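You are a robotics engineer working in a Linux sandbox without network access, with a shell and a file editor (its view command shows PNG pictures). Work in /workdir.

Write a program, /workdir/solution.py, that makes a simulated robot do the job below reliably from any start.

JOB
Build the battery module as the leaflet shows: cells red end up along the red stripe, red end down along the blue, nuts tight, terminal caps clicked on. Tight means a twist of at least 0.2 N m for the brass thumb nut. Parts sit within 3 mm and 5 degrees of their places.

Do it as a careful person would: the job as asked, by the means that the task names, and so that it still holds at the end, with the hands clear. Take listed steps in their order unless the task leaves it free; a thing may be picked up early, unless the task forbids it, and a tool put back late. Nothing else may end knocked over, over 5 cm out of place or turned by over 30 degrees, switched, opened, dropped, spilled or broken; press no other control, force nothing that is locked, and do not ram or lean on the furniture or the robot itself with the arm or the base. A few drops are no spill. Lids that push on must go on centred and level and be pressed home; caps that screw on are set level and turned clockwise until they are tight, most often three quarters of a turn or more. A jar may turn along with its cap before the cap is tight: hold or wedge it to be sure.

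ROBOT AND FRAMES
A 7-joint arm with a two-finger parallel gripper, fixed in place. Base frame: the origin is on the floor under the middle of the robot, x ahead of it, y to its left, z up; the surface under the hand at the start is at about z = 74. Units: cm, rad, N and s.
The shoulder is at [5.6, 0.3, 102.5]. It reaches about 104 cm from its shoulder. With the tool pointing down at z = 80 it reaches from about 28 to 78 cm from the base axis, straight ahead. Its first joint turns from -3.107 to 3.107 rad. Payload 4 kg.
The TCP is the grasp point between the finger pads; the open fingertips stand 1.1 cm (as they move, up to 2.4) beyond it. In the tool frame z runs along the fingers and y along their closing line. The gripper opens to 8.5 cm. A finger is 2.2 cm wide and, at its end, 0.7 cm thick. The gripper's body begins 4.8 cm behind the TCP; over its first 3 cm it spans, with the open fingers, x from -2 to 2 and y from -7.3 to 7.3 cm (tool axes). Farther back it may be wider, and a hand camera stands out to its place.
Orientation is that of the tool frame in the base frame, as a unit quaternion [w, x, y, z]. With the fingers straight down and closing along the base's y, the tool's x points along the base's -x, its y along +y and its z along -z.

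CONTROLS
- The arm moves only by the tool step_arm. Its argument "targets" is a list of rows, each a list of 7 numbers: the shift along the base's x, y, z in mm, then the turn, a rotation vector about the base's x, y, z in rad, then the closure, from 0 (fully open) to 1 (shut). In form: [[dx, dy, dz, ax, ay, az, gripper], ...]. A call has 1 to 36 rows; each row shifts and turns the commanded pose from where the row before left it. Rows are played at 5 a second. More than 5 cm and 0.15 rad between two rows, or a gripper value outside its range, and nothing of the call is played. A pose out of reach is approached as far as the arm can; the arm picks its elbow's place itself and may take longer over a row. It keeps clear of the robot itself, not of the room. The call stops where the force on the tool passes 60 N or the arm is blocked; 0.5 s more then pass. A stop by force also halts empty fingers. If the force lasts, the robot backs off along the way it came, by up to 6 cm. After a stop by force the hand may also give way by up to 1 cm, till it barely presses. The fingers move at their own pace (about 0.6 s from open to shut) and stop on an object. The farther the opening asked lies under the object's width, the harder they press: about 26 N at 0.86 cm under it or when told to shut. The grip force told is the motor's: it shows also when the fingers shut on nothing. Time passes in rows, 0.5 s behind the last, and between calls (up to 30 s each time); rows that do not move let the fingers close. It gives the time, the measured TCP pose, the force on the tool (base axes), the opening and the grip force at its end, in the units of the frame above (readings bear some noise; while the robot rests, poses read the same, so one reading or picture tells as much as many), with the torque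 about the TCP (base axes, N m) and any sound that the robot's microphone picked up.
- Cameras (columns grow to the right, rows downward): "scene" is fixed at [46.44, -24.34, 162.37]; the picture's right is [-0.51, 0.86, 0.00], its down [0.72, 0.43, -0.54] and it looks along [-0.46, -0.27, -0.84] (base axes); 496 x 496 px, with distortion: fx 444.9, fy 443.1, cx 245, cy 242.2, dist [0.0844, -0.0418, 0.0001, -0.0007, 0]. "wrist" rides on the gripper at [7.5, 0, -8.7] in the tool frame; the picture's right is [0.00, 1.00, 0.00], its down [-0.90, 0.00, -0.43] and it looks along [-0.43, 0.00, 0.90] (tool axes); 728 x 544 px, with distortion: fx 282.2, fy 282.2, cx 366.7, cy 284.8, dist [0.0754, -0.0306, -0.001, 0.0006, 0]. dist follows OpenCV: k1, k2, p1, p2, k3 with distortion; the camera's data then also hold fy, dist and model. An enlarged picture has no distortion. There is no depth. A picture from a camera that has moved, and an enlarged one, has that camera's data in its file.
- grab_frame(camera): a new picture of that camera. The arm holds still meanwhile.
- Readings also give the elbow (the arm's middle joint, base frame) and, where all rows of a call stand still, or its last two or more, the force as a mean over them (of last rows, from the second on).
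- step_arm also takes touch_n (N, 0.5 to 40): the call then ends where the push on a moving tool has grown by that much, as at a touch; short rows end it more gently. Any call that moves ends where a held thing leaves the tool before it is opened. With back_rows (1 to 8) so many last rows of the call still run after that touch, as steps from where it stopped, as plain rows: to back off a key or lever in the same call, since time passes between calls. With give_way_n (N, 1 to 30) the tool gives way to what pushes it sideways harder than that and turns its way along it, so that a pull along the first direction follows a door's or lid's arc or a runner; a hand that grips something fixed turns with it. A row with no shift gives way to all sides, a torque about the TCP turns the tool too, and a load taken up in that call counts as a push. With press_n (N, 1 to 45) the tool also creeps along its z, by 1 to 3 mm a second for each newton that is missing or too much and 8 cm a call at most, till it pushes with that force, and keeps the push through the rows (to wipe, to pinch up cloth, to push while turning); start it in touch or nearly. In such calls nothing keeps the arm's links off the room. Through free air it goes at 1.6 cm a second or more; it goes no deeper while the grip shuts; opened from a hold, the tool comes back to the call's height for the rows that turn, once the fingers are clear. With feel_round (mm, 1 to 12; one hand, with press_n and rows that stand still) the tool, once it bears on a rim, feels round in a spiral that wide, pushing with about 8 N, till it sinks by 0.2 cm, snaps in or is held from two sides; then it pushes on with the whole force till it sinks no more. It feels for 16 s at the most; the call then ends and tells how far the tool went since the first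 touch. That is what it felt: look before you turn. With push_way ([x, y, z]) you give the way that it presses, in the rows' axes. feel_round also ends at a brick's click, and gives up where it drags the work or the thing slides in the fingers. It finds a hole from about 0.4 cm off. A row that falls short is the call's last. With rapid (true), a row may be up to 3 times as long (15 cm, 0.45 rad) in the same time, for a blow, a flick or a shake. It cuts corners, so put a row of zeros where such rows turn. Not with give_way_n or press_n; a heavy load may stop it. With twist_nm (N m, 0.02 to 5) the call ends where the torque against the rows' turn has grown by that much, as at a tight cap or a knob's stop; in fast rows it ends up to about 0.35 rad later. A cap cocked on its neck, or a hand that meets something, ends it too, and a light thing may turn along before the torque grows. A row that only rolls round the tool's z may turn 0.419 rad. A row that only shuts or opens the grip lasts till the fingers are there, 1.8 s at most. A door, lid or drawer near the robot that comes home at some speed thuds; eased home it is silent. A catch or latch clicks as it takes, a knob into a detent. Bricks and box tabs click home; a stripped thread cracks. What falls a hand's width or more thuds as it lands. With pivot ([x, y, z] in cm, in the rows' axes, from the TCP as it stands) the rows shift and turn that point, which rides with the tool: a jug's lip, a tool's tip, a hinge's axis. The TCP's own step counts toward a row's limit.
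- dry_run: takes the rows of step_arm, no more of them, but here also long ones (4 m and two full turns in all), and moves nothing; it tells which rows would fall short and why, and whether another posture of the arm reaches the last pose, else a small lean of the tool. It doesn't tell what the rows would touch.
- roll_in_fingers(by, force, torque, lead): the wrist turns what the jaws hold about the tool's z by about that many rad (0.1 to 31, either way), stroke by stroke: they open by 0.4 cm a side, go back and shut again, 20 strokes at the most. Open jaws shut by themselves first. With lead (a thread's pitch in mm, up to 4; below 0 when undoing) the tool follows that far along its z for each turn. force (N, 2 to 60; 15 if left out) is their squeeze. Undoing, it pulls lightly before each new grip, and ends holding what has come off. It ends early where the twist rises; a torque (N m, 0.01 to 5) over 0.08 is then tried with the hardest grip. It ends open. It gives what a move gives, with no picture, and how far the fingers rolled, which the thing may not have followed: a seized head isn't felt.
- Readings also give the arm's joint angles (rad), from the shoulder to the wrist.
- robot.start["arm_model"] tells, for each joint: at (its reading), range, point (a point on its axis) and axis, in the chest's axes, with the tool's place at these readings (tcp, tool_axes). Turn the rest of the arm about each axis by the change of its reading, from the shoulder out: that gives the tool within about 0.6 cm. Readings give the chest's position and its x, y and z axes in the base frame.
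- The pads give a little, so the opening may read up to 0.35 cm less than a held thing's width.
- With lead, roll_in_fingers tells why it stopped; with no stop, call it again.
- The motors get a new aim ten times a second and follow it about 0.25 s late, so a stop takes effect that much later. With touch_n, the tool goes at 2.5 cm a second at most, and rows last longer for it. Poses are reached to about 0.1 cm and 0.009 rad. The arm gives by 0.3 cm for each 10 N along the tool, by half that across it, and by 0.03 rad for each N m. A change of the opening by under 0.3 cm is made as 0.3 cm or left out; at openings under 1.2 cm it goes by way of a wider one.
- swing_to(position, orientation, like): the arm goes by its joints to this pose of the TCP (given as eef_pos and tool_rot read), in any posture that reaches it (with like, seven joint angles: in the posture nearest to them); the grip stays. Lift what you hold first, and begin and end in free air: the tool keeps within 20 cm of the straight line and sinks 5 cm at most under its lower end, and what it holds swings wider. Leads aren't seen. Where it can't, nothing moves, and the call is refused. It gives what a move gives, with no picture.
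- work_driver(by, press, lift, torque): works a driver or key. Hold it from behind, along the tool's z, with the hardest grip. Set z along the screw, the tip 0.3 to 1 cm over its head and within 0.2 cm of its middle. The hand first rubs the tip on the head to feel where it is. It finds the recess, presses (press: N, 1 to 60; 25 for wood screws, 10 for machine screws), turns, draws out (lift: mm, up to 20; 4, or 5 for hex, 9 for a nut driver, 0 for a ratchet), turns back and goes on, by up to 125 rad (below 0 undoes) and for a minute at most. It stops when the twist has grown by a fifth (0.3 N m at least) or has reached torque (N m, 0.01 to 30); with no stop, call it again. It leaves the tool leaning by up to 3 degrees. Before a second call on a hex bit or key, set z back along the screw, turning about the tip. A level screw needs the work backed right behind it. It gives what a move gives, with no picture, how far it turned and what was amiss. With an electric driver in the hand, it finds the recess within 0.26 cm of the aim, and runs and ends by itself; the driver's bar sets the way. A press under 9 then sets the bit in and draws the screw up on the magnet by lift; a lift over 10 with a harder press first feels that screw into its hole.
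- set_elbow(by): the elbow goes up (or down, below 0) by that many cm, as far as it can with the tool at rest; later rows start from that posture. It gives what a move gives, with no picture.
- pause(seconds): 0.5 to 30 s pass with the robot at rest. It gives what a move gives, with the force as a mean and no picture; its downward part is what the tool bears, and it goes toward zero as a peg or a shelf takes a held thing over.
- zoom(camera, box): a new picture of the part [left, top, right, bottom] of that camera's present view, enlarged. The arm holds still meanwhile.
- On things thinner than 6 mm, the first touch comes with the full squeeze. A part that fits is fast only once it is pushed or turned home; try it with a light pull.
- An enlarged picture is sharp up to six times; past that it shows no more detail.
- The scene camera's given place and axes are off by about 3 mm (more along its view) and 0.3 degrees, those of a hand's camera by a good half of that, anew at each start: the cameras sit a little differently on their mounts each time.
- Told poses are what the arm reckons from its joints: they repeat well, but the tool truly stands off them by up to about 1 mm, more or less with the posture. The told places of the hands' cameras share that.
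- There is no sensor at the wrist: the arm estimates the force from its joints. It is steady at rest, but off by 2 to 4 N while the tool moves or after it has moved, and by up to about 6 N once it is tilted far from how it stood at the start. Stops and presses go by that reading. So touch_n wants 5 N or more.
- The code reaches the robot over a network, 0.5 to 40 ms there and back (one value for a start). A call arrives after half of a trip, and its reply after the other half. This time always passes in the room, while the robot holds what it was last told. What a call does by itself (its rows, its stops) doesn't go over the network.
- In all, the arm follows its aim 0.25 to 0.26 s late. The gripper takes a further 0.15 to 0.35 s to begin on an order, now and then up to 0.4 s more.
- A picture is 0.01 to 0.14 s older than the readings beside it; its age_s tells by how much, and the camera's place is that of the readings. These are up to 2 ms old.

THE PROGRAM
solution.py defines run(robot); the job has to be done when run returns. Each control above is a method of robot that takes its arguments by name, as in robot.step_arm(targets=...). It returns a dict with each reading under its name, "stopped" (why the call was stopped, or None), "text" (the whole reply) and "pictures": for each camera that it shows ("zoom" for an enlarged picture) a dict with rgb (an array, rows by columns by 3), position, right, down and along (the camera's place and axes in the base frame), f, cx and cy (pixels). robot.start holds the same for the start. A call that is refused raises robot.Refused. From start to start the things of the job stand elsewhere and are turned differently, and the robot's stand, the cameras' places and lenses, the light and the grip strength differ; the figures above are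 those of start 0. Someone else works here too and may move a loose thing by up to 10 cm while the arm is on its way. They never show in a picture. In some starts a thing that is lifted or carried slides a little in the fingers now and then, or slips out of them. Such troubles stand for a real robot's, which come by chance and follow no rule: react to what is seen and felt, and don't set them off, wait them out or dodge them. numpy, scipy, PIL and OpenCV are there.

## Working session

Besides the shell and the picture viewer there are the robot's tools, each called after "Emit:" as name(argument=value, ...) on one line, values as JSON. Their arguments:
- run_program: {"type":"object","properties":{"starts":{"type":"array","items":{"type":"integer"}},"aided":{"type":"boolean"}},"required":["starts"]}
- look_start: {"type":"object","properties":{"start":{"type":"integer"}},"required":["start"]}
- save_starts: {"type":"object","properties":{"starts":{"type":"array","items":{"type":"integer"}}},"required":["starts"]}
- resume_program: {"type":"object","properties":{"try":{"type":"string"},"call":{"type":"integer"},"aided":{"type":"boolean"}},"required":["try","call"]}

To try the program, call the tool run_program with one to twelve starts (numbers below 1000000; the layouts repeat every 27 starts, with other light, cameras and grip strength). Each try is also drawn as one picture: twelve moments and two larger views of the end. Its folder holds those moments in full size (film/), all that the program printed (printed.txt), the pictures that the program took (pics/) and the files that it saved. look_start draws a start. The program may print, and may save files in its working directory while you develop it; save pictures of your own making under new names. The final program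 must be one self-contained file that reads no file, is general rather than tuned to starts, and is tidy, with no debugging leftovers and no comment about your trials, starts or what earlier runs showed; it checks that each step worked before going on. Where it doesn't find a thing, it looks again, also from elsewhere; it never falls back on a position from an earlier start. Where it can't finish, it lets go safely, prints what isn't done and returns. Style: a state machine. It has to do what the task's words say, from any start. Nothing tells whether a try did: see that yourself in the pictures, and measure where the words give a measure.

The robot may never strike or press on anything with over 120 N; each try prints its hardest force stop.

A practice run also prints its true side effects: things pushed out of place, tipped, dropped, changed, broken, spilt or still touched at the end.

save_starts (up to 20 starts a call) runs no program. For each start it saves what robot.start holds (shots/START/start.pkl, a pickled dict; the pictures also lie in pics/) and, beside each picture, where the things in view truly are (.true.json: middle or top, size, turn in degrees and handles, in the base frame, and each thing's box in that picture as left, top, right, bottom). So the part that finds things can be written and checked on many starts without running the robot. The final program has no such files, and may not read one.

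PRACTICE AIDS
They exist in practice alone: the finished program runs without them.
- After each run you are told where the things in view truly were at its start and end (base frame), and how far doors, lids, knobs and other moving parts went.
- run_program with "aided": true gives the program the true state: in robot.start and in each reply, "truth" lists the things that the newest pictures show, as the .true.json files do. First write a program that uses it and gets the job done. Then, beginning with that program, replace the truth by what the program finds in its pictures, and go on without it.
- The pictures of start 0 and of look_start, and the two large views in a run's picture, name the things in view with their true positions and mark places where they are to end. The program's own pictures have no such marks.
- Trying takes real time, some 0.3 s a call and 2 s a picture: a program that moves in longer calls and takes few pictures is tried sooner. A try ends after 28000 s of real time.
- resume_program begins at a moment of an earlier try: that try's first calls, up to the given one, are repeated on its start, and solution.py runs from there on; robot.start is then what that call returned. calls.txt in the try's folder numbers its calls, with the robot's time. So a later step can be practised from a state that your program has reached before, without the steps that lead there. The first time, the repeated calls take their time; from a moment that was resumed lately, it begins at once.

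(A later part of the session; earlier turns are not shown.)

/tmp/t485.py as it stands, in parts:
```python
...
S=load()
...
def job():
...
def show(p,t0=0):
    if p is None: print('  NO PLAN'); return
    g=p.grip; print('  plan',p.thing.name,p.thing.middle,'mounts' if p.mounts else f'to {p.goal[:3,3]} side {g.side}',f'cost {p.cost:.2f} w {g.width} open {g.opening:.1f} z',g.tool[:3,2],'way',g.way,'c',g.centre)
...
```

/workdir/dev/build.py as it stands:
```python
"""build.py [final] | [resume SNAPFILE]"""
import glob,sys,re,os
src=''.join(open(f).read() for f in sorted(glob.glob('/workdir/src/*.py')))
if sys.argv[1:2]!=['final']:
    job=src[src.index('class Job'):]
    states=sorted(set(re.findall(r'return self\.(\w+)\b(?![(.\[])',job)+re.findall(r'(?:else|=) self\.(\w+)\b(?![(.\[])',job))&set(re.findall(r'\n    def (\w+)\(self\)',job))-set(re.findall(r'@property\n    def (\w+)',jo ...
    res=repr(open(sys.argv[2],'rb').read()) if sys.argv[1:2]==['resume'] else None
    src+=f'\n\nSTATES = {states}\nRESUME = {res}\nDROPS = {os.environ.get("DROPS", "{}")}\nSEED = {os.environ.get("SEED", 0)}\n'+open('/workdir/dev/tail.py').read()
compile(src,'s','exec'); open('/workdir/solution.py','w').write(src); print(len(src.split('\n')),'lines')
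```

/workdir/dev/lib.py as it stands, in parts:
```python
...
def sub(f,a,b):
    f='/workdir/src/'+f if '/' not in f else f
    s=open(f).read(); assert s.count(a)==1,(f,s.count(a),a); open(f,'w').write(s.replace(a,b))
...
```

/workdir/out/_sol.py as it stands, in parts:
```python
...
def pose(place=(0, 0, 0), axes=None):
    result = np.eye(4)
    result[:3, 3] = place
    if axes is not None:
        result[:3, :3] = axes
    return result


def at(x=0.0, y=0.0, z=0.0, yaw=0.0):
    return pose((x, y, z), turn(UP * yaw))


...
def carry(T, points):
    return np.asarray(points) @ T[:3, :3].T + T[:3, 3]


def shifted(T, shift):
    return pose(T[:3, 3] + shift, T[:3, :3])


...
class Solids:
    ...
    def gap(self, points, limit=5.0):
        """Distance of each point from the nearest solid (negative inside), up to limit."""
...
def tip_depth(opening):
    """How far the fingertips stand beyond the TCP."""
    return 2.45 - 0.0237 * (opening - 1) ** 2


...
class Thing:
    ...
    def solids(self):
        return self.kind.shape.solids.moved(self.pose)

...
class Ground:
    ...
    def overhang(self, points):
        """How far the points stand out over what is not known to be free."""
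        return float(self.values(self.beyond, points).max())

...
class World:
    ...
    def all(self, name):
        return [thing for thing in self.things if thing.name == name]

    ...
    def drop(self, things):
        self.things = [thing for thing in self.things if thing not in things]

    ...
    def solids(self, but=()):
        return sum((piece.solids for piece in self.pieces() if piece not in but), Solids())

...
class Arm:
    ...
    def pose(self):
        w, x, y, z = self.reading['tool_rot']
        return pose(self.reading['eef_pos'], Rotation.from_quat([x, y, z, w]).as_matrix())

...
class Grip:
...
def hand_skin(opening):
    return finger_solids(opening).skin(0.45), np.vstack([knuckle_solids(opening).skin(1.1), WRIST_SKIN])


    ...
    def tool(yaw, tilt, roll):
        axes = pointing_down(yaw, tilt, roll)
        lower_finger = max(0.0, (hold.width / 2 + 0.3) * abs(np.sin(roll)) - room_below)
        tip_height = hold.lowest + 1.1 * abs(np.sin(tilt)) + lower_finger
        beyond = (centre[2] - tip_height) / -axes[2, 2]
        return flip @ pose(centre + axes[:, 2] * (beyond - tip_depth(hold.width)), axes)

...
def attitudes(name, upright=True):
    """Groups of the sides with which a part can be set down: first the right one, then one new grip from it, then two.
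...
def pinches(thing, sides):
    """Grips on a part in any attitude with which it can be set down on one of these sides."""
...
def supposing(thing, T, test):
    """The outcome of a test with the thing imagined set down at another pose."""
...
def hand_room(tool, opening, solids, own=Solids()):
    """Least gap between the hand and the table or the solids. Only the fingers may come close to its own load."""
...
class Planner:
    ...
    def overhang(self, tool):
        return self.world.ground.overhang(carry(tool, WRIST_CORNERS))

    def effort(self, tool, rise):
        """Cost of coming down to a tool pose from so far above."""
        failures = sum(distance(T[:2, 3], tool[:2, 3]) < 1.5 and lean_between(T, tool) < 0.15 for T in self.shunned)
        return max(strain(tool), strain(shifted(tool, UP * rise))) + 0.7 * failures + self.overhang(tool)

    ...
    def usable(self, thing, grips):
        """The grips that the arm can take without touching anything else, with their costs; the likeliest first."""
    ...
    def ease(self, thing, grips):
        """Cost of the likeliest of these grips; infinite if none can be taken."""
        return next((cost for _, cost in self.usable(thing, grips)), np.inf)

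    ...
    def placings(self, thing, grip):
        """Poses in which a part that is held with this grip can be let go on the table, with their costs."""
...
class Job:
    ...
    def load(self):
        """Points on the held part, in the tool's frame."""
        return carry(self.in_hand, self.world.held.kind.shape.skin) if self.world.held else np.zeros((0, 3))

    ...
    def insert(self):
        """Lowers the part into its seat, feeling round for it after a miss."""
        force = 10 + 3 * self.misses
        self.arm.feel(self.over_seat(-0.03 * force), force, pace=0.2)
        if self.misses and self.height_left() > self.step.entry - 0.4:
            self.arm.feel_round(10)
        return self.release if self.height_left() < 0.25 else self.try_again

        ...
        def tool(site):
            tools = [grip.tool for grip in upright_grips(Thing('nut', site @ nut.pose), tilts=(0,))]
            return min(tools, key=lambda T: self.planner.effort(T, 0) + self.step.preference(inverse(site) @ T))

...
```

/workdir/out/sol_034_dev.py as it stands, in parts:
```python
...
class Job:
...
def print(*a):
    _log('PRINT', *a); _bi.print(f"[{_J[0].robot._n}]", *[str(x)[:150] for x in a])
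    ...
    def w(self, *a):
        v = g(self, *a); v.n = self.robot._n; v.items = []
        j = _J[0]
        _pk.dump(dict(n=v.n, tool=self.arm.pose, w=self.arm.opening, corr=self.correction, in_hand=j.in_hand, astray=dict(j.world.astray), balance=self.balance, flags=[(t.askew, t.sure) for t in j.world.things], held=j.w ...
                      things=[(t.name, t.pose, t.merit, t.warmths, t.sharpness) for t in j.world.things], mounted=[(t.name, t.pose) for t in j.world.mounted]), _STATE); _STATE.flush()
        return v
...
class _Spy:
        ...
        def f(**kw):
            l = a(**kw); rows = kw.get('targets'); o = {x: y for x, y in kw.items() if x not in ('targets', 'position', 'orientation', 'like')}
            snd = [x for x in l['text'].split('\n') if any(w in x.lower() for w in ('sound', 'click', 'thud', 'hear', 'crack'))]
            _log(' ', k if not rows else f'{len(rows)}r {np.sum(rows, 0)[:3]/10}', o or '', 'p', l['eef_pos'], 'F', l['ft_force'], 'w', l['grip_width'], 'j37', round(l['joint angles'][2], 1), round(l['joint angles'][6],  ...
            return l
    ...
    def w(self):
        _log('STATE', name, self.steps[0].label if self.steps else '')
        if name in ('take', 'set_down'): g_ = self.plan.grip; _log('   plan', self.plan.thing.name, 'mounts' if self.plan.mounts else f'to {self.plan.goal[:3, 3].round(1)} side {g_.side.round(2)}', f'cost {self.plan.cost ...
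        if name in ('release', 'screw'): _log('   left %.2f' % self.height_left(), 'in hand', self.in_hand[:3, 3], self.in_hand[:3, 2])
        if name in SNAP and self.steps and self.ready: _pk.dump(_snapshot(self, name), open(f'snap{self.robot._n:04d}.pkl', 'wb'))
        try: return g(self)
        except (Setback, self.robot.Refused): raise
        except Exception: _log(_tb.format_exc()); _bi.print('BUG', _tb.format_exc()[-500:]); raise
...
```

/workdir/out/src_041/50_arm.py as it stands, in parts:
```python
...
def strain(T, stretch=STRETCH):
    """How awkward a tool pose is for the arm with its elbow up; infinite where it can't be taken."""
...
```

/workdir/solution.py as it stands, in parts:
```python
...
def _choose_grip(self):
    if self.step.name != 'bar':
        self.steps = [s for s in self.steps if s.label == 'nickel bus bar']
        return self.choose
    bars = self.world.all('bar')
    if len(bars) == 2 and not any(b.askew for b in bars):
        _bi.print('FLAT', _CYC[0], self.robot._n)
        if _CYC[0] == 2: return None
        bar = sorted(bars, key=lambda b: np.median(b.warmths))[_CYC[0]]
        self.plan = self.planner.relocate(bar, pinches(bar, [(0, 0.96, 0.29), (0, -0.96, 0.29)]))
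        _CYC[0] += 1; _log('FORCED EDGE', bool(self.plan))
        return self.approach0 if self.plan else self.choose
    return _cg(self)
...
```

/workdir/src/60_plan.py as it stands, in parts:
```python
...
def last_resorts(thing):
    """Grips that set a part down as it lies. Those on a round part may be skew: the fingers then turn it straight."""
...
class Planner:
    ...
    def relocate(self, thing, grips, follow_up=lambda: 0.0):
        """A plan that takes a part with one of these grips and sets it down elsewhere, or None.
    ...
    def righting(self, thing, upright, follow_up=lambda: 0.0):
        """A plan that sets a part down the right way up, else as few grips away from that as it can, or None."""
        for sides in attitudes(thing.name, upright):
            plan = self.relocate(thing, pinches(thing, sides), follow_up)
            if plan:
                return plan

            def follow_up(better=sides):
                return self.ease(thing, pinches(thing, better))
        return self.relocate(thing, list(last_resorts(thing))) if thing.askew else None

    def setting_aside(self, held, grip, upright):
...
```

```bash
cd /workdir && cat > /tmp/t4.py <<'E'
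import sys; sys.path.insert(0,'/tmp')
from t485 import *
j=job(); w=j.world
for b in (525,624):
    t=S.Thing('bar',pickle.load(open(f'/tmp/bar{b}.pkl','rb')),askew=True,merit=2.1); w.drop(w.all('bar')); w.things.append(t)
    gs=S.pinches(t,S.attitudes('bar')[1]); print(b,len(gs),t.pose[2,:3])
    others=w.solids(but=[t])
    for g in sorted(gs,key=lambda g:g.cost)[:60:3]:
        op=2.6; tool=S.shifted(g.tool,g.tool[:3,2]*min(0,S.tip_depth(1.2)-S.tip_depth(op))); f,u=(S.carry(tool,p) for p in S.hand_skin(op))
        print('  ',g.side,g.tool[:3,2],'cost %.2f eff %.2f room %.2f low %.2f own %.2f'%(g.cost,j.planner.effort(g.tool,g.lift),S.hand_room(tool,op,others,t.solids),f[:,2].min(),t.solids.gap(f,.5).min()))
    us=list(j.planner.usable(t,gs)); print(len(us))
    for g,c in us[:4]:
        ps=list(__import__('itertools').islice(j.planner.placings(t,g),5)); print('   ',g.side,c,len(ps),[S.supposing(t,p,lambda:j.planner.ease(t,S.pinches(t,[-S.UP]))) for p,_ in ps])
E
python /tmp/t4.py
```

```text
525 24 [ 0.03 -0.93 -0.35]
   [ 0.    0.74 -0.67] [ 0.11 -0.04 -0.99] cost 2.99 eff inf room -1.00 low 74.17 own -0.08
   [ 0.    0.74 -0.67] [ 0.11 -0.04 -0.99] cost 2.99 eff inf room -1.00 low 74.17 own -0.08
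   [ 0.    0.74 -0.67] [ 0.19 -0.07 -0.98] cost 3.23 eff inf room 2.00 low 74.17 own 0.04
   [ 0.    0.74 -0.67] [ 0.19 -0.07 -0.98] cost 3.23 eff inf room 2.00 low 74.17 own 0.04
   [ 0.    0.74 -0.67] [ 0.29 -0.11 -0.95] cost 6.37 eff inf room 2.00 low 74.17 own 0.17
   [ 0.    0.74 -0.67] [ 0.29 -0.11 -0.95] cost 6.37 eff inf room 2.00 low 74.17 own 0.17
   [ 0.    0.74 -0.67] [ 0.29 -0.11 -0.95] cost 6.37 eff inf room 2.00 low 74.17 own 0.17
   [ 0.    0.74 -0.67] [ 0.29 -0.11 -0.95] cost 6.37 eff inf room 2.00 low 74.17 own 0.17
0
624 36 [ 0.02 -0.93 -0.36]
   [ 0.    0.74 -0.67] [ 0.11 -0.05 -0.99] cost 2.99 eff inf room -1.00 low 74.14 own -0.09
   [ 0.    0.74 -0.67] [ 0.11 -0.05 -0.99] cost 2.99 eff inf room -1.00 low 74.14 own -0.09
   [ 0.    0.74 -0.67] [ 0.19 -0.08 -0.98] cost 3.19 eff inf room 2.00 low 74.14 own 0.02
   [ 0.    0.74 -0.67] [ 0.19 -0.08 -0.98] cost 3.19 eff inf room 2.00 low 74.14 own 0.02
   [ 0.    0.74 -0.67] [ 0.28 -0.12 -0.95] cost 5.43 eff inf room 2.00 low 74.14 own 0.16
   [ 0.    0.74 -0.67] [ 0.28 -0.12 -0.95] cost 5.43 eff inf room 2.00 low 74.14 own 0.16
   [ 0.    0.74 -0.67] [ 0.28 -0.12 -0.95] cost 5.43 eff inf room 2.00 low 74.14 own 0.16
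   [ 0.    0.74 -0.67] [ 0.28 -0.12 -0.95] cost 5.43 eff inf room 2.00 low 74.14 own 0.16
   [ 0.    0.74 -0.67] [ 0.27  0.16 -0.95] cost 10.54 eff 0.29 room -1.00 low 73.92 own 0.00
   [ 0.    0.74 -0.67] [ 0.27  0.16 -0.95] cost 10.54 eff 0.29 room -1.00 low 73.92 own 0.00
   [ 0.    0.74 -0.67] [ 0.07 -0.31 -0.95] cost 10.57 eff 0.27 room -1.00 low 73.92 own -0.05
   [ 0.    0.74 -0.67] [ 0.07 -0.31 -0.95] cost 10.57 eff 0.27 room -1.00 low 73.92 own -0.05
0
```

```bash
cd /workdir && grep -n "^def strain" -A28 src/50_arm.py; cat > /tmp/t4.py <<'E'
import sys; sys.path.insert(0,'/tmp')
from t485 import *
j=job(); w=j.world
for b in (525,):
    t=S.Thing('bar',pickle.load(open(f'/tmp/bar{b}.pkl','rb')),askew=True,merit=2.1); w.drop(w.all('bar')); w.things.append(t)
    gs=S.pinches(t,S.attitudes('bar')[1]); print(b,len(gs),t.pose[2,:3])
    others=w.solids(but=[t])
    for g in gs:
        op=2.6; tool=S.shifted(g.tool,g.tool[:3,2]*min(0,S.tip_depth(1.2)-S.tip_depth(op))); f,u=(S.carry(tool,p) for p in S.hand_skin(op))
        print('  ',g.tool[:3,2],g.tool[:3,0],'cost %.2f strain %.2f over %.2f room %.2f own %.2f'%(g.cost,S.strain(g.tool),j.planner.overhang(g.tool),S.hand_room(tool,op,others,t.solids),t.solids.gap(f,.5).min()))
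E
python /tmp/t4.py
```

```text
27:def strain(T, stretch=STRETCH):
28-    """How awkward a tool pose is for the arm with its elbow up; infinite where it can't be taken."""
29-    span = wrist_of(T) - SHOULDER
30-    length = np.linalg.norm(span)
31-    if not 24 < length <= stretch or np.hypot(span[0], span[1]) < 20:
32-        return np.inf
33-    left = unit(np.cross(UP, span))
34-    droop = np.arccos((length ** 2 + FOREARM ** 2 - UPPER_ARM ** 2) / (2 * length * FOREARM))
35-    forearm = turn(left * droop) @ span / length
36-    hinge = unit(np.cross(forearm, T[:3, 2]))
37-    bend = angle_between(forearm, T[:3, 2])
38-    twist = angle_between(-hinge, T[:3, 1])
39-    margins = np.array([bend - 0.2, 1.99 - bend, hinge @ left + 0.3, 2.75 - twist])
40-    if margins.min() < 0:
41-        return np.inf
42-    return 0.05 * twist ** 2 + 0.15 * max(0.0, length - 70) ** 2 + 20 * (np.maximum(0.2 - margins, 0) ** 2).sum()
43-
44-
45-def within_reach(T):
46-    """The pose, drawn toward the robot as far as needed."""
47-    span = wrist_of(T) - SHOULDER
48-    flat = np.hypot(span[0], span[1])
49-    excess = max(0.0, flat - np.sqrt(max((STRETCH - 0.02) ** 2 - span[2] ** 2, 400)))
50-    return shifted(T, -excess * span * (1, 1, 0) / flat)
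51-
52-
53-def arm_coordinates(T):
54-    """Reach, bearing, height, lean (2) and yaw; the last three are relative to the bearing."""
55-    bearing = bearing_of(T[:3, 3])
525 24 [ 0.03 -0.93 -0.35]
   [ 0.29 -0.11 -0.95] [ 0.89 -0.33  0.31] cost 6.37 strain inf over 0.00 room 2.00 own 0.17
   [ 0.29 -0.11 -0.95] [ 0.89 -0.33  0.31] cost 6.37 strain inf over 0.00 room 2.00 own 0.17
   [ 0.29 -0.11 -0.95] [ 0.89 -0.33  0.31] cost 6.37 strain inf over 0.00 room 2.00 own 0.17
   [ 0.29 -0.11 -0.95] [ 0.89 -0.33  0.31] cost 6.37 strain inf over 0.00 room 2.00 own 0.17
   [ 0.29 -0.11 -0.95] [ 0.89 -0.33  0.31] cost 6.37 strain inf over 0.00 room 2.00 own 0.17
   [ 0.29 -0.11 -0.95] [ 0.89 -0.33  0.31] cost 6.37 strain inf over 0.00 room 2.00 own 0.17
   [ 0.29 -0.11 -0.95] [-0.89  0.33 -0.31] cost 6.37 strain inf over 0.00 room 2.00 own 0.17
   [ 0.29 -0.11 -0.95] [-0.89  0.33 -0.31] cost 6.37 strain inf over 0.00 room 2.00 own 0.17
   [ 0.29 -0.11 -0.95] [-0.89  0.33 -0.31] cost 6.37 strain inf over 0.00 room 2.00 own 0.17
   [ 0.29 -0.11 -0.95] [-0.89  0.33 -0.31] cost 6.37 strain inf over 0.00 room 2.00 own 0.17
   [ 0.29 -0.11 -0.95] [-0.89  0.33 -0.31] cost 6.37 strain inf over 0.00 room 2.00 own 0.17
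   [ 0.29 -0.11 -0.95] [-0.89  0.33 -0.31] cost 6.37 strain inf over 0.00 room 2.00 own 0.17
   [ 0.11 -0.04 -0.99] [-0.93  0.35 -0.12] cost 3.34 strain inf over 0.00 room 2.00 own -0.03
   [ 0.11 -0.04 -0.99] [-0.93  0.35 -0.12] cost 2.99 strain inf over 0.00 room -1.00 own -0.08
   [ 0.11 -0.04 -0.99] [-0.93  0.35 -0.12] cost 2.99 strain inf over 0.00 room -1.00 own -0.08
   [ 0.11 -0.04 -0.99] [-0.93  0.35 -0.12] cost 2.99 strain inf over 0.00 room -1.00 own -0.08
   [ 0.11 -0.04 -0.99] [-0.93  0.35 -0.12] cost 3.01 strain inf over 0.00 room 2.00 own -0.03
   [ 0.11 -0.04 -0.99] [-0.93  0.35 -0.12] cost 2.99 strain inf over 0.00 room -1.00 own -0.08
   [ 0.19 -0.07 -0.98] [-0.92  0.34 -0.21] cost 3.53 strain inf over 0.00 room 2.00 own 0.09
   [ 0.19 -0.07 -0.98] [-0.92  0.34 -0.21] cost 3.23 strain inf over 0.00 room 2.00 own 0.04
   [ 0.19 -0.07 -0.98] [-0.92  0.34 -0.21] cost 3.23 strain inf over 0.00 room 2.00 own 0.04
   [ 0.19 -0.07 -0.98] [-0.92  0.34 -0.21] cost 3.23 strain inf over 0.00 room 2.00 own 0.04
   [ 0.19 -0.07 -0.98] [-0.92  0.34 -0.21] cost 3.23 strain inf over 0.00 room 2.00 own 0.04
   [ 0.19 -0.07 -0.98] [-0.92  0.34 -0.21] cost 3.23 strain inf over 0.00 room 2.00 own 0.04
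```

```bash
cd /workdir && cat > /tmp/e2.py <<'E'
import sys; sys.path.insert(0,'/workdir/dev')
from lib import sub
f='src/60_plan.py'
sub(f,"""        return self.relocate(thing, list(last_resorts(thing))) if thing.askew else None
""","""        return self.freeing(thing, upright) if thing.askew else None

    def freeing(self, thing, upright):
        \"\"\"A plan that sets a part down as it lies, if possible turned so that it can be righted next; or None.\"\"\"
        def next_grip():
            costs = (self.ease(thing, pinches(thing, sides)) for sides in attitudes(thing.name, upright)[:2])
            return next(filter(np.isfinite, costs), np.inf)

        return (self.relocate(thing, list(last_resorts(thing)), next_grip)
                or self.relocate(thing, list(last_resorts(thing))))
""")
E
python /tmp/e2.py; sed -n '/^_run0 = run/,$p' solution.py > /tmp/scen.py; python dev/build.py; (echo; cat /tmp/scen.py) >> solution.py; timeout 100 python /tmp/t2.py plan | grep -A1 -E "^(525|549|594|624|635)" | cut -c1-170
```

```text
3044 lines
525 [-0.88  0.33 -0.35] 3s  plan bar [ 44.67 -20.01  74.93] to [ 49.55 -18.61  74.96] side [-0.02  0.96  0.29] cost 11.13 w 1.2 open 2.6 z [ 0.11 -0.04 -0.99] way [-0.11 
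      release z [ 0.02 -0.05 -1.  ] x [ 0.39 -0.92  0.06] pick x [ 0.93 -0.35  0.12]
549 [-0.88  0.33 -0.35] 1s  plan bar [ 44.65 -20.04  74.91] to [ 49.55 -18.61  74.96] side [-0.02  0.96  0.29] cost 11.14 w 1.2 open 2.6 z [ 0.11 -0.04 -0.99] way [-0.11 
      release z [ 0.02 -0.06 -1.  ] x [ 0.39 -0.92  0.06] pick x [ 0.93 -0.35  0.12]
--
594 [-0.86  0.36 -0.36] 1s  plan bar [ 50.17 -18.93  74.92] to [ 53.43 -15.32  76.5 ] side [0. 0. 1.] cost 15.85 w 1.2 open 1.9 z [-0.53  0.22 -0.82] way [ 0.53 -0.22  0.
      release z [ 0.26 -0.49 -0.83] x [ 0.39 -0.74  0.55] pick x [ 0.76 -0.32 -0.57]
624 [-0.85  0.37 -0.36] 1s  plan bar [ 50.03 -18.83  74.92] to [ 49.72 -18.7   74.96] side [-0.02  0.96  0.29] cost 10.90 w 1.2 open 2.6 z [ 0.11 -0.05 -0.99] way [-0.11 
      release z [ 0.03 -0.04 -1.  ] x [ 0.61 -0.79  0.05] pick x [ 0.91 -0.39  0.12]
635 [-0.86  0.37 -0.35] 1s  plan bar [ 50.05 -18.62  74.94] to [ 49.72 -18.71  74.96] side [-0.02  0.96  0.29] cost 10.90 w 1.2 open 2.6 z [ 0.11 -0.05 -0.99] way [-0.11 
      release z [ 0.03 -0.05 -1.  ] x [ 0.61 -0.79  0.06] pick x [ 0.91 -0.4   0.12]
```

Emit:
run_program(starts=[490,491,492,493,494,495])

```text
start 490: the program crashed; ended at 28 s after 15 calls; force stops 0; side effects: none; picture: runs/043_start490/film.png
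truly, at the start (base frame, cm): module base middle [41.5, -53.8, 79.0], turned 48.0 degrees; cooling plate middle [15.5, -50.4, 75.3], turned 36.0 degrees; upper cell frame middle [24.4, -70.3, 76.8], turned 43.0 degrees; clamp plate middle [31.0, -76.0, 75.6], turned -130.0 degrees; round battery cell middle [67.8, -31.2, 77.6], turned -158.0 degrees; round battery cell middle [64.4, -32.6, 77.6], turned -158.0 degrees; round battery cell middle [61.1, -33.9, 77.6], turned -158.0 degrees; round battery cell middle [41.1, -27.0, 77.2], turned -16.0 degrees; round battery cell middle [69.6, -35.7, 77.6], turned -158.0 degrees; round battery cell middle [66.2, -37.0, 77.6], turned -158.0 degrees; round battery cell middle [62.9, -38.4, 77.6], turned -158.0 degrees; round battery cell middle [59.5, -39.7, 77.6], turned -158.0 degrees; nickel bus bar middle [25.7, -41.3, 75.3], turned 24.0 degrees; copper bus bar middle [13.2, -60.4, 75.3], turned 141.0 degrees; red terminal cap middle [23.0, -58.6, 74.8], turned -127.0 degrees; black terminal cap middle [28.1, -52.0, 74.8], turned -5.0 degrees
truly, at the end (base frame, cm): module base middle [41.5, -53.8, 79.0], turned 48.0 degrees; cooling plate middle [15.5, -50.4, 75.3], turned 36.0 degrees; upper cell frame middle [24.4, -70.3, 76.8], turned 43.0 degrees; clamp plate middle [31.0, -76.0, 75.6], turned -130.0 degrees; round battery cell middle [67.8, -31.2, 77.6], turned -158.0 degrees; round battery cell middle [64.4, -32.6, 77.6], turned -158.0 degrees; round battery cell middle [61.1, -33.9, 77.6], turned -158.0 degrees; round battery cell middle [41.1, -27.0, 77.2], turned -16.0 degrees; round battery cell middle [69.6, -35.7, 77.6], turned -158.0 degrees; round battery cell middle [66.2, -37.0, 77.6], turned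 -158.0 degrees; round battery cell middle [62.9, -38.4, 77.6], turned -158.0 degrees; round battery cell middle [59.5, -39.7, 77.6], turned -158.0 degrees; nickel bus bar middle [25.7, -41.3, 75.3], turned 24.0 degrees; copper bus bar middle [13.2, -60.4, 75.3], turned 141.0 degrees; red terminal cap middle [23.0, -58.6, 74.8], turned -127.0 degrees; black terminal cap middle [28.1, -52.0, 74.8], turned -5.0 degrees
FLAT 0 16
FLAT 1 16
FLAT 2 16
Traceback (most recent call last):
  File "solution.py", line 3072, in run
    raise SystemError('scenario test only, not a solution')
SystemError: scenario test only, not a solution

start 491: the program crashed; ended at 28 s after 15 calls; force stops 0; side effects: none; picture: runs/043_start491/film.png
truly, at the start (base frame, cm): module base middle [66.7, -9.9, 79.0], turned -171.0 degrees; cooling plate middle [70.8, 22.3, 75.3], turned -63.0 degrees; upper cell frame middle [64.3, -36.2, 76.8], turned -82.0 degrees; clamp plate middle [74.2, -35.0, 75.6], turned -99.0 degrees; round battery cell middle [63.4, 12.6, 77.6], turned -106.0 degrees; round battery cell middle [62.4, 9.2, 77.6], turned -106.0 degrees; round battery cell middle [61.5, 5.7, 77.6], turned -106.0 degrees; round battery cell middle [42.0, 12.4, 77.2], turned -74.0 degrees; round battery cell middle [68.1, 11.3, 77.6], turned -106.0 degrees; round battery cell middle [67.1, 7.8, 77.6], turned -106.0 degrees; round battery cell middle [66.1, 4.4, 77.6], turned -106.0 degrees; round battery cell middle [65.1, 0.9, 77.6], turned -106.0 degrees; nickel bus bar middle [45.5, -17.8, 75.3], turned 9.0 degrees; copper bus bar middle [53.8, -29.1, 75.3], turned -96.0 degrees; red terminal cap middle [43.2, -26.0, 74.8], turned -162.0 degrees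; black terminal cap middle [49.8, -4.8, 74.8], turned -86.0 degrees
truly, at the end (base frame, cm): module base middle [66.7, -9.9, 79.0], turned -171.0 degrees; cooling plate middle [70.8, 22.3, 75.3], turned -63.0 degrees; upper cell frame middle [64.3, -36.2, 76.8], turned -82.0 degrees; clamp plate middle [74.2, -35.0, 75.6], turned -99.0 degrees; round battery cell middle [63.4, 12.6, 77.6], turned -106.0 degrees; round battery cell middle [62.4, 9.2, 77.6], turned -106.0 degrees; round battery cell middle [61.5, 5.7, 77.6], turned -106.0 degrees; round battery cell middle [42.0, 12.4, 77.2], turned -74.0 degrees; round battery cell middle [68.1, 11.3, 77.6], turned -106.0 degrees; round battery cell middle [67.1, 7.8, 77.6], turned -106.0 degrees; round battery cell middle [66.1, 4.4, 77.6], turned -106.0 degrees; round battery cell middle [65.1, 0.9, 77.6], turned -106.0 degrees; nickel bus bar middle [45.5, -17.8, 75.3], turned 9.0 degrees; copper bus bar middle [53.8, -29.1, 75.3], turned -96.0 degrees; red terminal cap middle [43.2, -26.0, 74.8], turned -162.0 degrees; black terminal cap middle [49.8, -4.8, 74.8], turned -86.0 degrees
FLAT 0 16
FLAT 1 16
FLAT 2 16
Traceback (most recent call last):
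  File "solution.py", line 3072, in run
    raise SystemError('scenario test only, not a solution')
SystemError: scenario test only, not a solution

start 492: the program crashed; ended at 39 s after 25 calls; force stops 0; side effects: none; picture: runs/043_start492/film.png
truly, at the start (base frame, cm): module base middle [53.2, -47.5, 79.0], turned 55.0 degrees; cooling plate middle [42.9, -22.8, 75.3], turned -144.0 degrees; upper cell frame middle [34.3, -63.3, 76.8], turned -139.0 degrees; clamp plate middle [40.5, -70.5, 75.6], turned -139.0 degrees; round battery cell middle [63.0, -21.5, 77.6], turned -132.0 degrees; round battery cell middle [60.6, -24.2, 77.6], turned -132.0 degrees; round battery cell middle [58.2, -26.9, 77.6], turned -132.0 degrees; round battery cell middle [49.5, -27.9, 77.2], turned 4.0 degrees; round battery cell middle [66.6, -24.7, 77.6], turned -132.0 degrees; round battery cell middle [64.2, -27.4, 77.6], turned -132.0 degrees; round battery cell middle [61.8, -30.1, 77.6], turned -132.0 degrees; round battery cell middle [59.4, -32.8, 77.6], turned -132.0 degrees; nickel bus bar middle [29.4, -37.2, 75.3], turned 69.0 degrees; copper bus bar middle [25.2, -55.7, 75.3], turned 165.0 degrees; red terminal cap middle [37.0, -44.9, 74.8], turned -152.0 degrees; black terminal cap middle [38.1, -38.0, 74.8], turned -32.0 degrees
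truly, at the end (base frame, cm): module base middle [52.0, -46.3, 79.0], turned 56.0 degrees; cooling plate middle [42.9, -22.8, 75.3], turned -144.0 degrees; upper cell frame middle [34.3, -63.3, 76.8], turned -139.0 degrees; clamp plate middle [40.5, -70.5, 75.6], turned -139.0 degrees; round battery cell middle [63.0, -21.5, 77.6], turned -132.0 degrees; round battery cell middle [60.6, -24.2, 77.6], turned -132.0 degrees; round battery cell middle [58.2, -26.9, 77.6], turned -132.0 degrees; round battery cell middle [49.5, -27.9, 77.2], turned 4.0 degrees; round battery cell middle [66.6, -24.7, 77.6], turned -132.0 degrees; round battery cell middle [64.2, -27.4, 77.6], turned -132.0 degrees; round battery cell middle [61.8, -30.1, 77.6], turned -132.0 degrees; round battery cell middle [59.4, -32.8, 77.6], turned -132.0 degrees; nickel bus bar middle [29.4, -37.2, 75.3], turned 69.0 degrees; copper bus bar middle [25.2, -55.7, 75.3], turned 165.0 degrees; red terminal cap middle [37.0, -44.9, 74.8], turned -152.0 degrees; black terminal cap middle [38.1, -38.0, 74.8], turned -32.0 degrees
FLAT 0 26
FLAT 1 26
FLAT 2 26
Traceback (most recent call last):
  File "solution.py", line 3072, in run
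    raise SystemError('scenario test only, not a solution')
SystemError: scenario test only, not a solution

start 493: the program crashed; ended at 30 s after 15 calls; force stops 0; side effects: none; picture: runs/043_start493/film.png
truly, at the start (base frame, cm): module base middle [65.3, -14.6, 79.0], turned -161.0 degrees; cooling plate middle [54.9, 7.7, 75.3], turned 89.0 degrees; upper cell frame middle [59.8, -40.8, 76.6], turned 55.0 degrees; clamp plate middle [72.2, -36.3, 75.6], turned -86.0 degrees; round battery cell middle [64.4, 22.2, 77.6], turned -114.0 degrees; round battery cell middle [63.0, 18.9, 77.6], turned -114.0 degrees; round battery cell middle [61.5, 15.6, 77.6], turned -114.0 degrees; round battery cell middle [50.2, 10.7, 77.2], turned 38.0 degrees; round battery cell middle [68.8, 20.2, 77.6], turned -114.0 degrees; round battery cell middle [67.4, 16.9, 77.6], turned -114.0 degrees; round battery cell middle [65.9, 13.6, 77.6], turned -114.0 degrees; round battery cell middle [64.4, 10.4, 77.6], turned -114.0 degrees; nickel bus bar middle [43.0, -44.1, 75.3], turned 47.0 degrees; copper bus bar middle [44.2, -5.1, 75.3], turned -67.0 degrees; red terminal cap middle [60.8, -26.7, 74.8], turned -97.0 degrees; black terminal cap middle [41.2, -13.4, 74.8], turned 153.0 degrees
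truly, at the end (base frame, cm): module base middle [65.3, -14.6, 79.0], turned -161.0 degrees; cooling plate middle [54.9, 7.7, 75.3], turned 89.0 degrees; upper cell frame middle [59.8, -40.8, 76.6], turned 55.0 degrees; clamp plate middle [72.2, -36.3, 75.6], turned -86.0 degrees; round battery cell middle [64.4, 22.2, 77.6], turned -114.0 degrees; round battery cell middle [63.0, 18.9, 77.6], turned -114.0 degrees; round battery cell middle [61.5, 15.6, 77.6], turned -114.0 degrees; round battery cell middle [50.2, 10.7, 77.2], turned 38.0 degrees; round battery cell middle [68.8, 20.2, 77.6], turned -114.0 degrees; round battery cell middle [67.4, 16.9, 77.6], turned -114.0 degrees; round battery cell middle [65.9, 13.6, 77.6], turned -114.0 degrees; round battery cell middle [64.4, 10.4, 77.6], turned -114.0 degrees; nickel bus bar middle [43.0, -44.1, 75.3], turned 47.0 degrees; copper bus bar middle [44.2, -5.1, 75.3], turned -67.0 degrees; red terminal cap middle [60.8, -26.7, 74.8], turned -97.0 degrees; black terminal cap middle [41.2, -13.4, 74.8], turned 153.0 degrees
FLAT 0 16
FLAT 1 16
FLAT 2 16
Traceback (most recent call last):
  File "solution.py", line 3072, in run
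    raise SystemError('scenario test only, not a solution')
SystemError: scenario test only, not a solution

start 494: the program crashed; ended at 30 s after 15 calls; force stops 0; side effects: none; picture: runs/043_start494/film.png
truly, at the start (base frame, cm): module base middle [53.2, -12.2, 79.0], turned 74.0 degrees; cooling plate middle [78.1, -37.0, 75.3], turned 42.0 degrees; upper cell frame middle [47.4, -49.9, 75.6], turned 109.0 degrees; clamp plate middle [37.6, -65.4, 75.6], turned -138.0 degrees; round battery cell middle [62.6, -24.7, 77.6], turned -131.0 degrees; round battery cell middle [60.2, -27.4, 77.6], turned -131.0 degrees; round battery cell middle [57.9, -30.1, 77.6], turned -131.0 degrees; round battery cell middle [60.5, -42.8, 77.2], turned 77.0 degrees; round battery cell middle [66.2, -27.8, 77.6], turned -131.0 degrees; round battery cell middle [63.9, -30.6, 77.6], turned -131.0 degrees; round battery cell middle [61.5, -33.3, 77.6], turned -131.0 degrees; round battery cell middle [59.1, -36.0, 77.6], turned -131.0 degrees; nickel bus bar middle [33.9, -36.9, 75.3], turned 134.0 degrees; copper bus bar middle [46.4, -33.8, 75.3], turned 47.0 degrees; red terminal cap middle [22.5, -50.2, 74.8], turned 148.0 degrees; black terminal cap middle [41.3, -48.1, 74.8], turned -116.0 degrees
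truly, at the end (base frame, cm): module base middle [53.2, -12.2, 79.0], turned 74.0 degrees; cooling plate middle [78.1, -37.0, 75.3], turned 42.0 degrees; upper cell frame middle [47.4, -49.9, 75.6], turned 109.0 degrees; clamp plate middle [37.6, -65.4, 75.6], turned -138.0 degrees; round battery cell middle [62.6, -24.7, 77.6], turned -131.0 degrees; round battery cell middle [60.2, -27.4, 77.6], turned -131.0 degrees; round battery cell middle [57.9, -30.1, 77.6], turned -131.0 degrees; round battery cell middle [60.5, -42.8, 77.2], turned 77.0 degrees; round battery cell middle [66.2, -27.8, 77.6], turned -131.0 degrees; round battery cell middle [63.9, -30.6, 77.6], turned -131.0 degrees; round battery cell middle [61.5, -33.3, 77.6], turned -131.0 degrees; round battery cell middle [59.1, -36.0, 77.6], turned -131.0 degrees; nickel bus bar middle [33.9, -36.9, 75.3], turned 134.0 degrees; copper bus bar middle [46.4, -33.8, 75.3], turned 47.0 degrees; red terminal cap middle [22.5, -50.2, 74.8], turned 148.0 degrees; black terminal cap middle [41.3, -48.1, 74.8], turned -116.0 degrees
FLAT 0 16
FLAT 1 16
FLAT 2 16
Traceback (most recent call last):
  File "solution.py", line 3072, in run
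    raise SystemError('scenario test only, not a solution')
SystemError: scenario test only, not a solution

start 495: the program crashed; ended at 29 s after 15 calls; force stops 0; side effects: none; picture: runs/043_start495/film.png
truly, at the start (base frame, cm): module base middle [0.2, -62.3, 79.0], turned 144.0 degrees; cooling plate middle [23.9, -67.1, 75.3], turned -6.0 degrees; upper cell frame middle [-27.2, -53.1, 75.6], turned 130.0 degrees; clamp plate middle [-21.6, -70.4, 75.6], turned -177.0 degrees; round battery cell middle [26.4, -54.2, 77.6], turned -180.0 degrees; round battery cell middle [19.6, -43.3, 77.2], turned -55.0 degrees; round battery cell middle [19.2, -54.3, 77.6], turned -180.0 degrees; round battery cell middle [-0.6, -40.0, 77.2], turned -83.0 degrees; round battery cell middle [26.4, -59.0, 77.6], turned -180.0 degrees; round battery cell middle [22.8, -59.0, 77.6], turned -180.0 degrees; round battery cell middle [19.2, -59.1, 77.6], turned -180.0 degrees; round battery cell middle [15.6, -59.1, 77.6], turned -180.0 degrees; nickel bus bar middle [5.6, -34.7, 75.3], turned -17.0 degrees; copper bus bar middle [-1.9, -49.7, 75.3], turned 178.0 degrees; red terminal cap middle [-14.9, -33.3, 74.8], turned -73.0 degrees; black terminal cap middle [-28.9, -41.4, 74.8], turned -74.0 degrees
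truly, at the end (base frame, cm): module base middle [0.2, -62.3, 79.0], turned 144.0 degrees; cooling plate middle [23.9, -67.1, 75.3], turned -6.0 degrees; upper cell frame middle [-27.2, -53.1, 75.6], turned 130.0 degrees; clamp plate middle [-21.6, -70.4, 75.6], turned -177.0 degrees; round battery cell middle [26.4, -54.2, 77.6], turned -180.0 degrees; round battery cell middle [19.6, -43.3, 77.2], turned -55.0 degrees; round battery cell middle [19.2, -54.3, 77.6], turned -180.0 degrees; round battery cell middle [-0.6, -40.0, 77.2], turned -83.0 degrees; round battery cell middle [26.4, -59.0, 77.6], turned -180.0 degrees; round battery cell middle [22.8, -59.0, 77.6], turned -180.0 degrees; round battery cell middle [19.2, -59.1, 77.6], turned -180.0 degrees; round battery cell middle [15.6, -59.1, 77.6], turned -180.0 degrees; nickel bus bar middle [5.6, -34.7, 75.3], turned -17.0 degrees; copper bus bar middle [-1.9, -49.7, 75.3], turned 178.0 degrees; red terminal cap middle [-14.9, -33.3, 74.8], turned -73.0 degrees; black terminal cap middle [-28.9, -41.4, 74.8], turned -74.0 degrees
FLAT 0 16
FLAT 1 16
FLAT 2 16
Traceback (most recent call last):
  File "solution.py", line 3072, in run
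    raise SystemError('scenario test only, not a solution')
SystemError: scenario test only, not a solution
```

```bash
cd /workdir && cat > /tmp/t5.py <<'E'
import sys; sys.path.insert(0,'/tmp')
from t485 import *
j=job(); w=j.world
for yaw in (0,0.8,1.6,2.4):
  for sides in ([(0,.966,-.259),(0,-.966,-.259)],[(0,1,0),(0,-1,0)],[(0,.985,-.17),(0,-.985,-.17)]):
    t=S.Thing('bar',S.at(48,-18,74,yaw),merit=2.1); w.drop(w.all('bar')); w.things.append(t)
    gs=S.pinches(t,sides); print(yaw,len(gs),end=''); show(j.planner.relocate(t,gs))
E
python /tmp/t5.py | cut -c1-200
```

```text
0 64  plan bar [ 48.   -18.    74.15] to [ 53.24 -14.98  74.75] side [ 0.    0.97 -0.26] cost 9.27 w 1.2 open 2.6 z [ 0.    0.82 -0.57] way [0. 0. 1.] c [2.6  0.   1.05]
0 0  NO PLAN
0 24  plan bar [ 48.   -18.    74.15] to [ 53.24 -14.99  74.76] side [ 0.    0.99 -0.17] cost 10.09 w 1.2 open 2.6 z [ 0.    0.82 -0.57] way [0. 0. 1.] c [2.6 0.  1.2]
0.8 64  plan bar [ 48.   -18.    74.15] to [ 53.26 -15.18  74.75] side [ 0.    0.97 -0.26] cost 9.63 w 1.2 open 2.6 z [-0.41  0.4  -0.82] way [0. 0. 1.] c [2.6  0.   1.25]
0.8 0  NO PLAN
0.8 24  plan bar [ 48.   -18.    74.15] to [ 53.26 -15.18  74.76] side [ 0.    0.99 -0.17] cost 10.58 w 1.2 open 2.6 z [-0.41  0.4  -0.82] way [0. 0. 1.] c [2.6 0.  1.3]
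1.6 64  plan bar [ 48.   -18.    74.15] to [ 54.73 -15.22  74.75] side [ 0.    0.97 -0.26] cost 9.61 w 1.2 open 2.6 z [-0.71 -0.02 -0.71] way [0. 0. 1.] c [2.6 0.  1.2]
1.6 0  NO PLAN
1.6 24  plan bar [ 48.   -18.    74.15] to [ 54.74 -14.82  74.76] side [ 0.    0.99 -0.17] cost 10.65 w 1.2 open 2.6 z [-0.57 -0.02 -0.82] way [0. 0. 1.] c [2.6 0.  1.3]
2.4 64  plan bar [ 48.   -18.    74.15] to [ 54.76 -15.02  74.75] side [ 0.    0.97 -0.26] cost 9.56 w 1.2 open 2.6 z [-0.48 -0.52 -0.71] way [0. 0. 1.] c [2.6 0.  1.2]
2.4 0  NO PLAN
2.4 24  plan bar [ 48.   -18.    74.15] to [ 50.69 -17.69  74.76] side [ 0.    0.99 -0.17] cost 10.34 w 1.2 open 2.6 z [-0.55 -0.6  -0.57] way [0. 0. 1.] c [2.6 0.  1.2]
```

```bash
cd /workdir && sed -i 's/pinches(bar, \[(0, 0.96, 0.29), (0, -0.96, 0.29)\]))/pinches(bar, [(0, 0.985, -0.17), (0, -0.985, -0.17)])) or self.planner.relocate(bar, pinches(bar, [(0, 0.966, -0.259), (0, -0.966, -0.259)]))/' /tmp/scen.py && python dev/build.py && (echo; cat /tmp/scen.py) >> solution.py && grep -c "0.985" solution.py
```

```text
3044 lines
1
```

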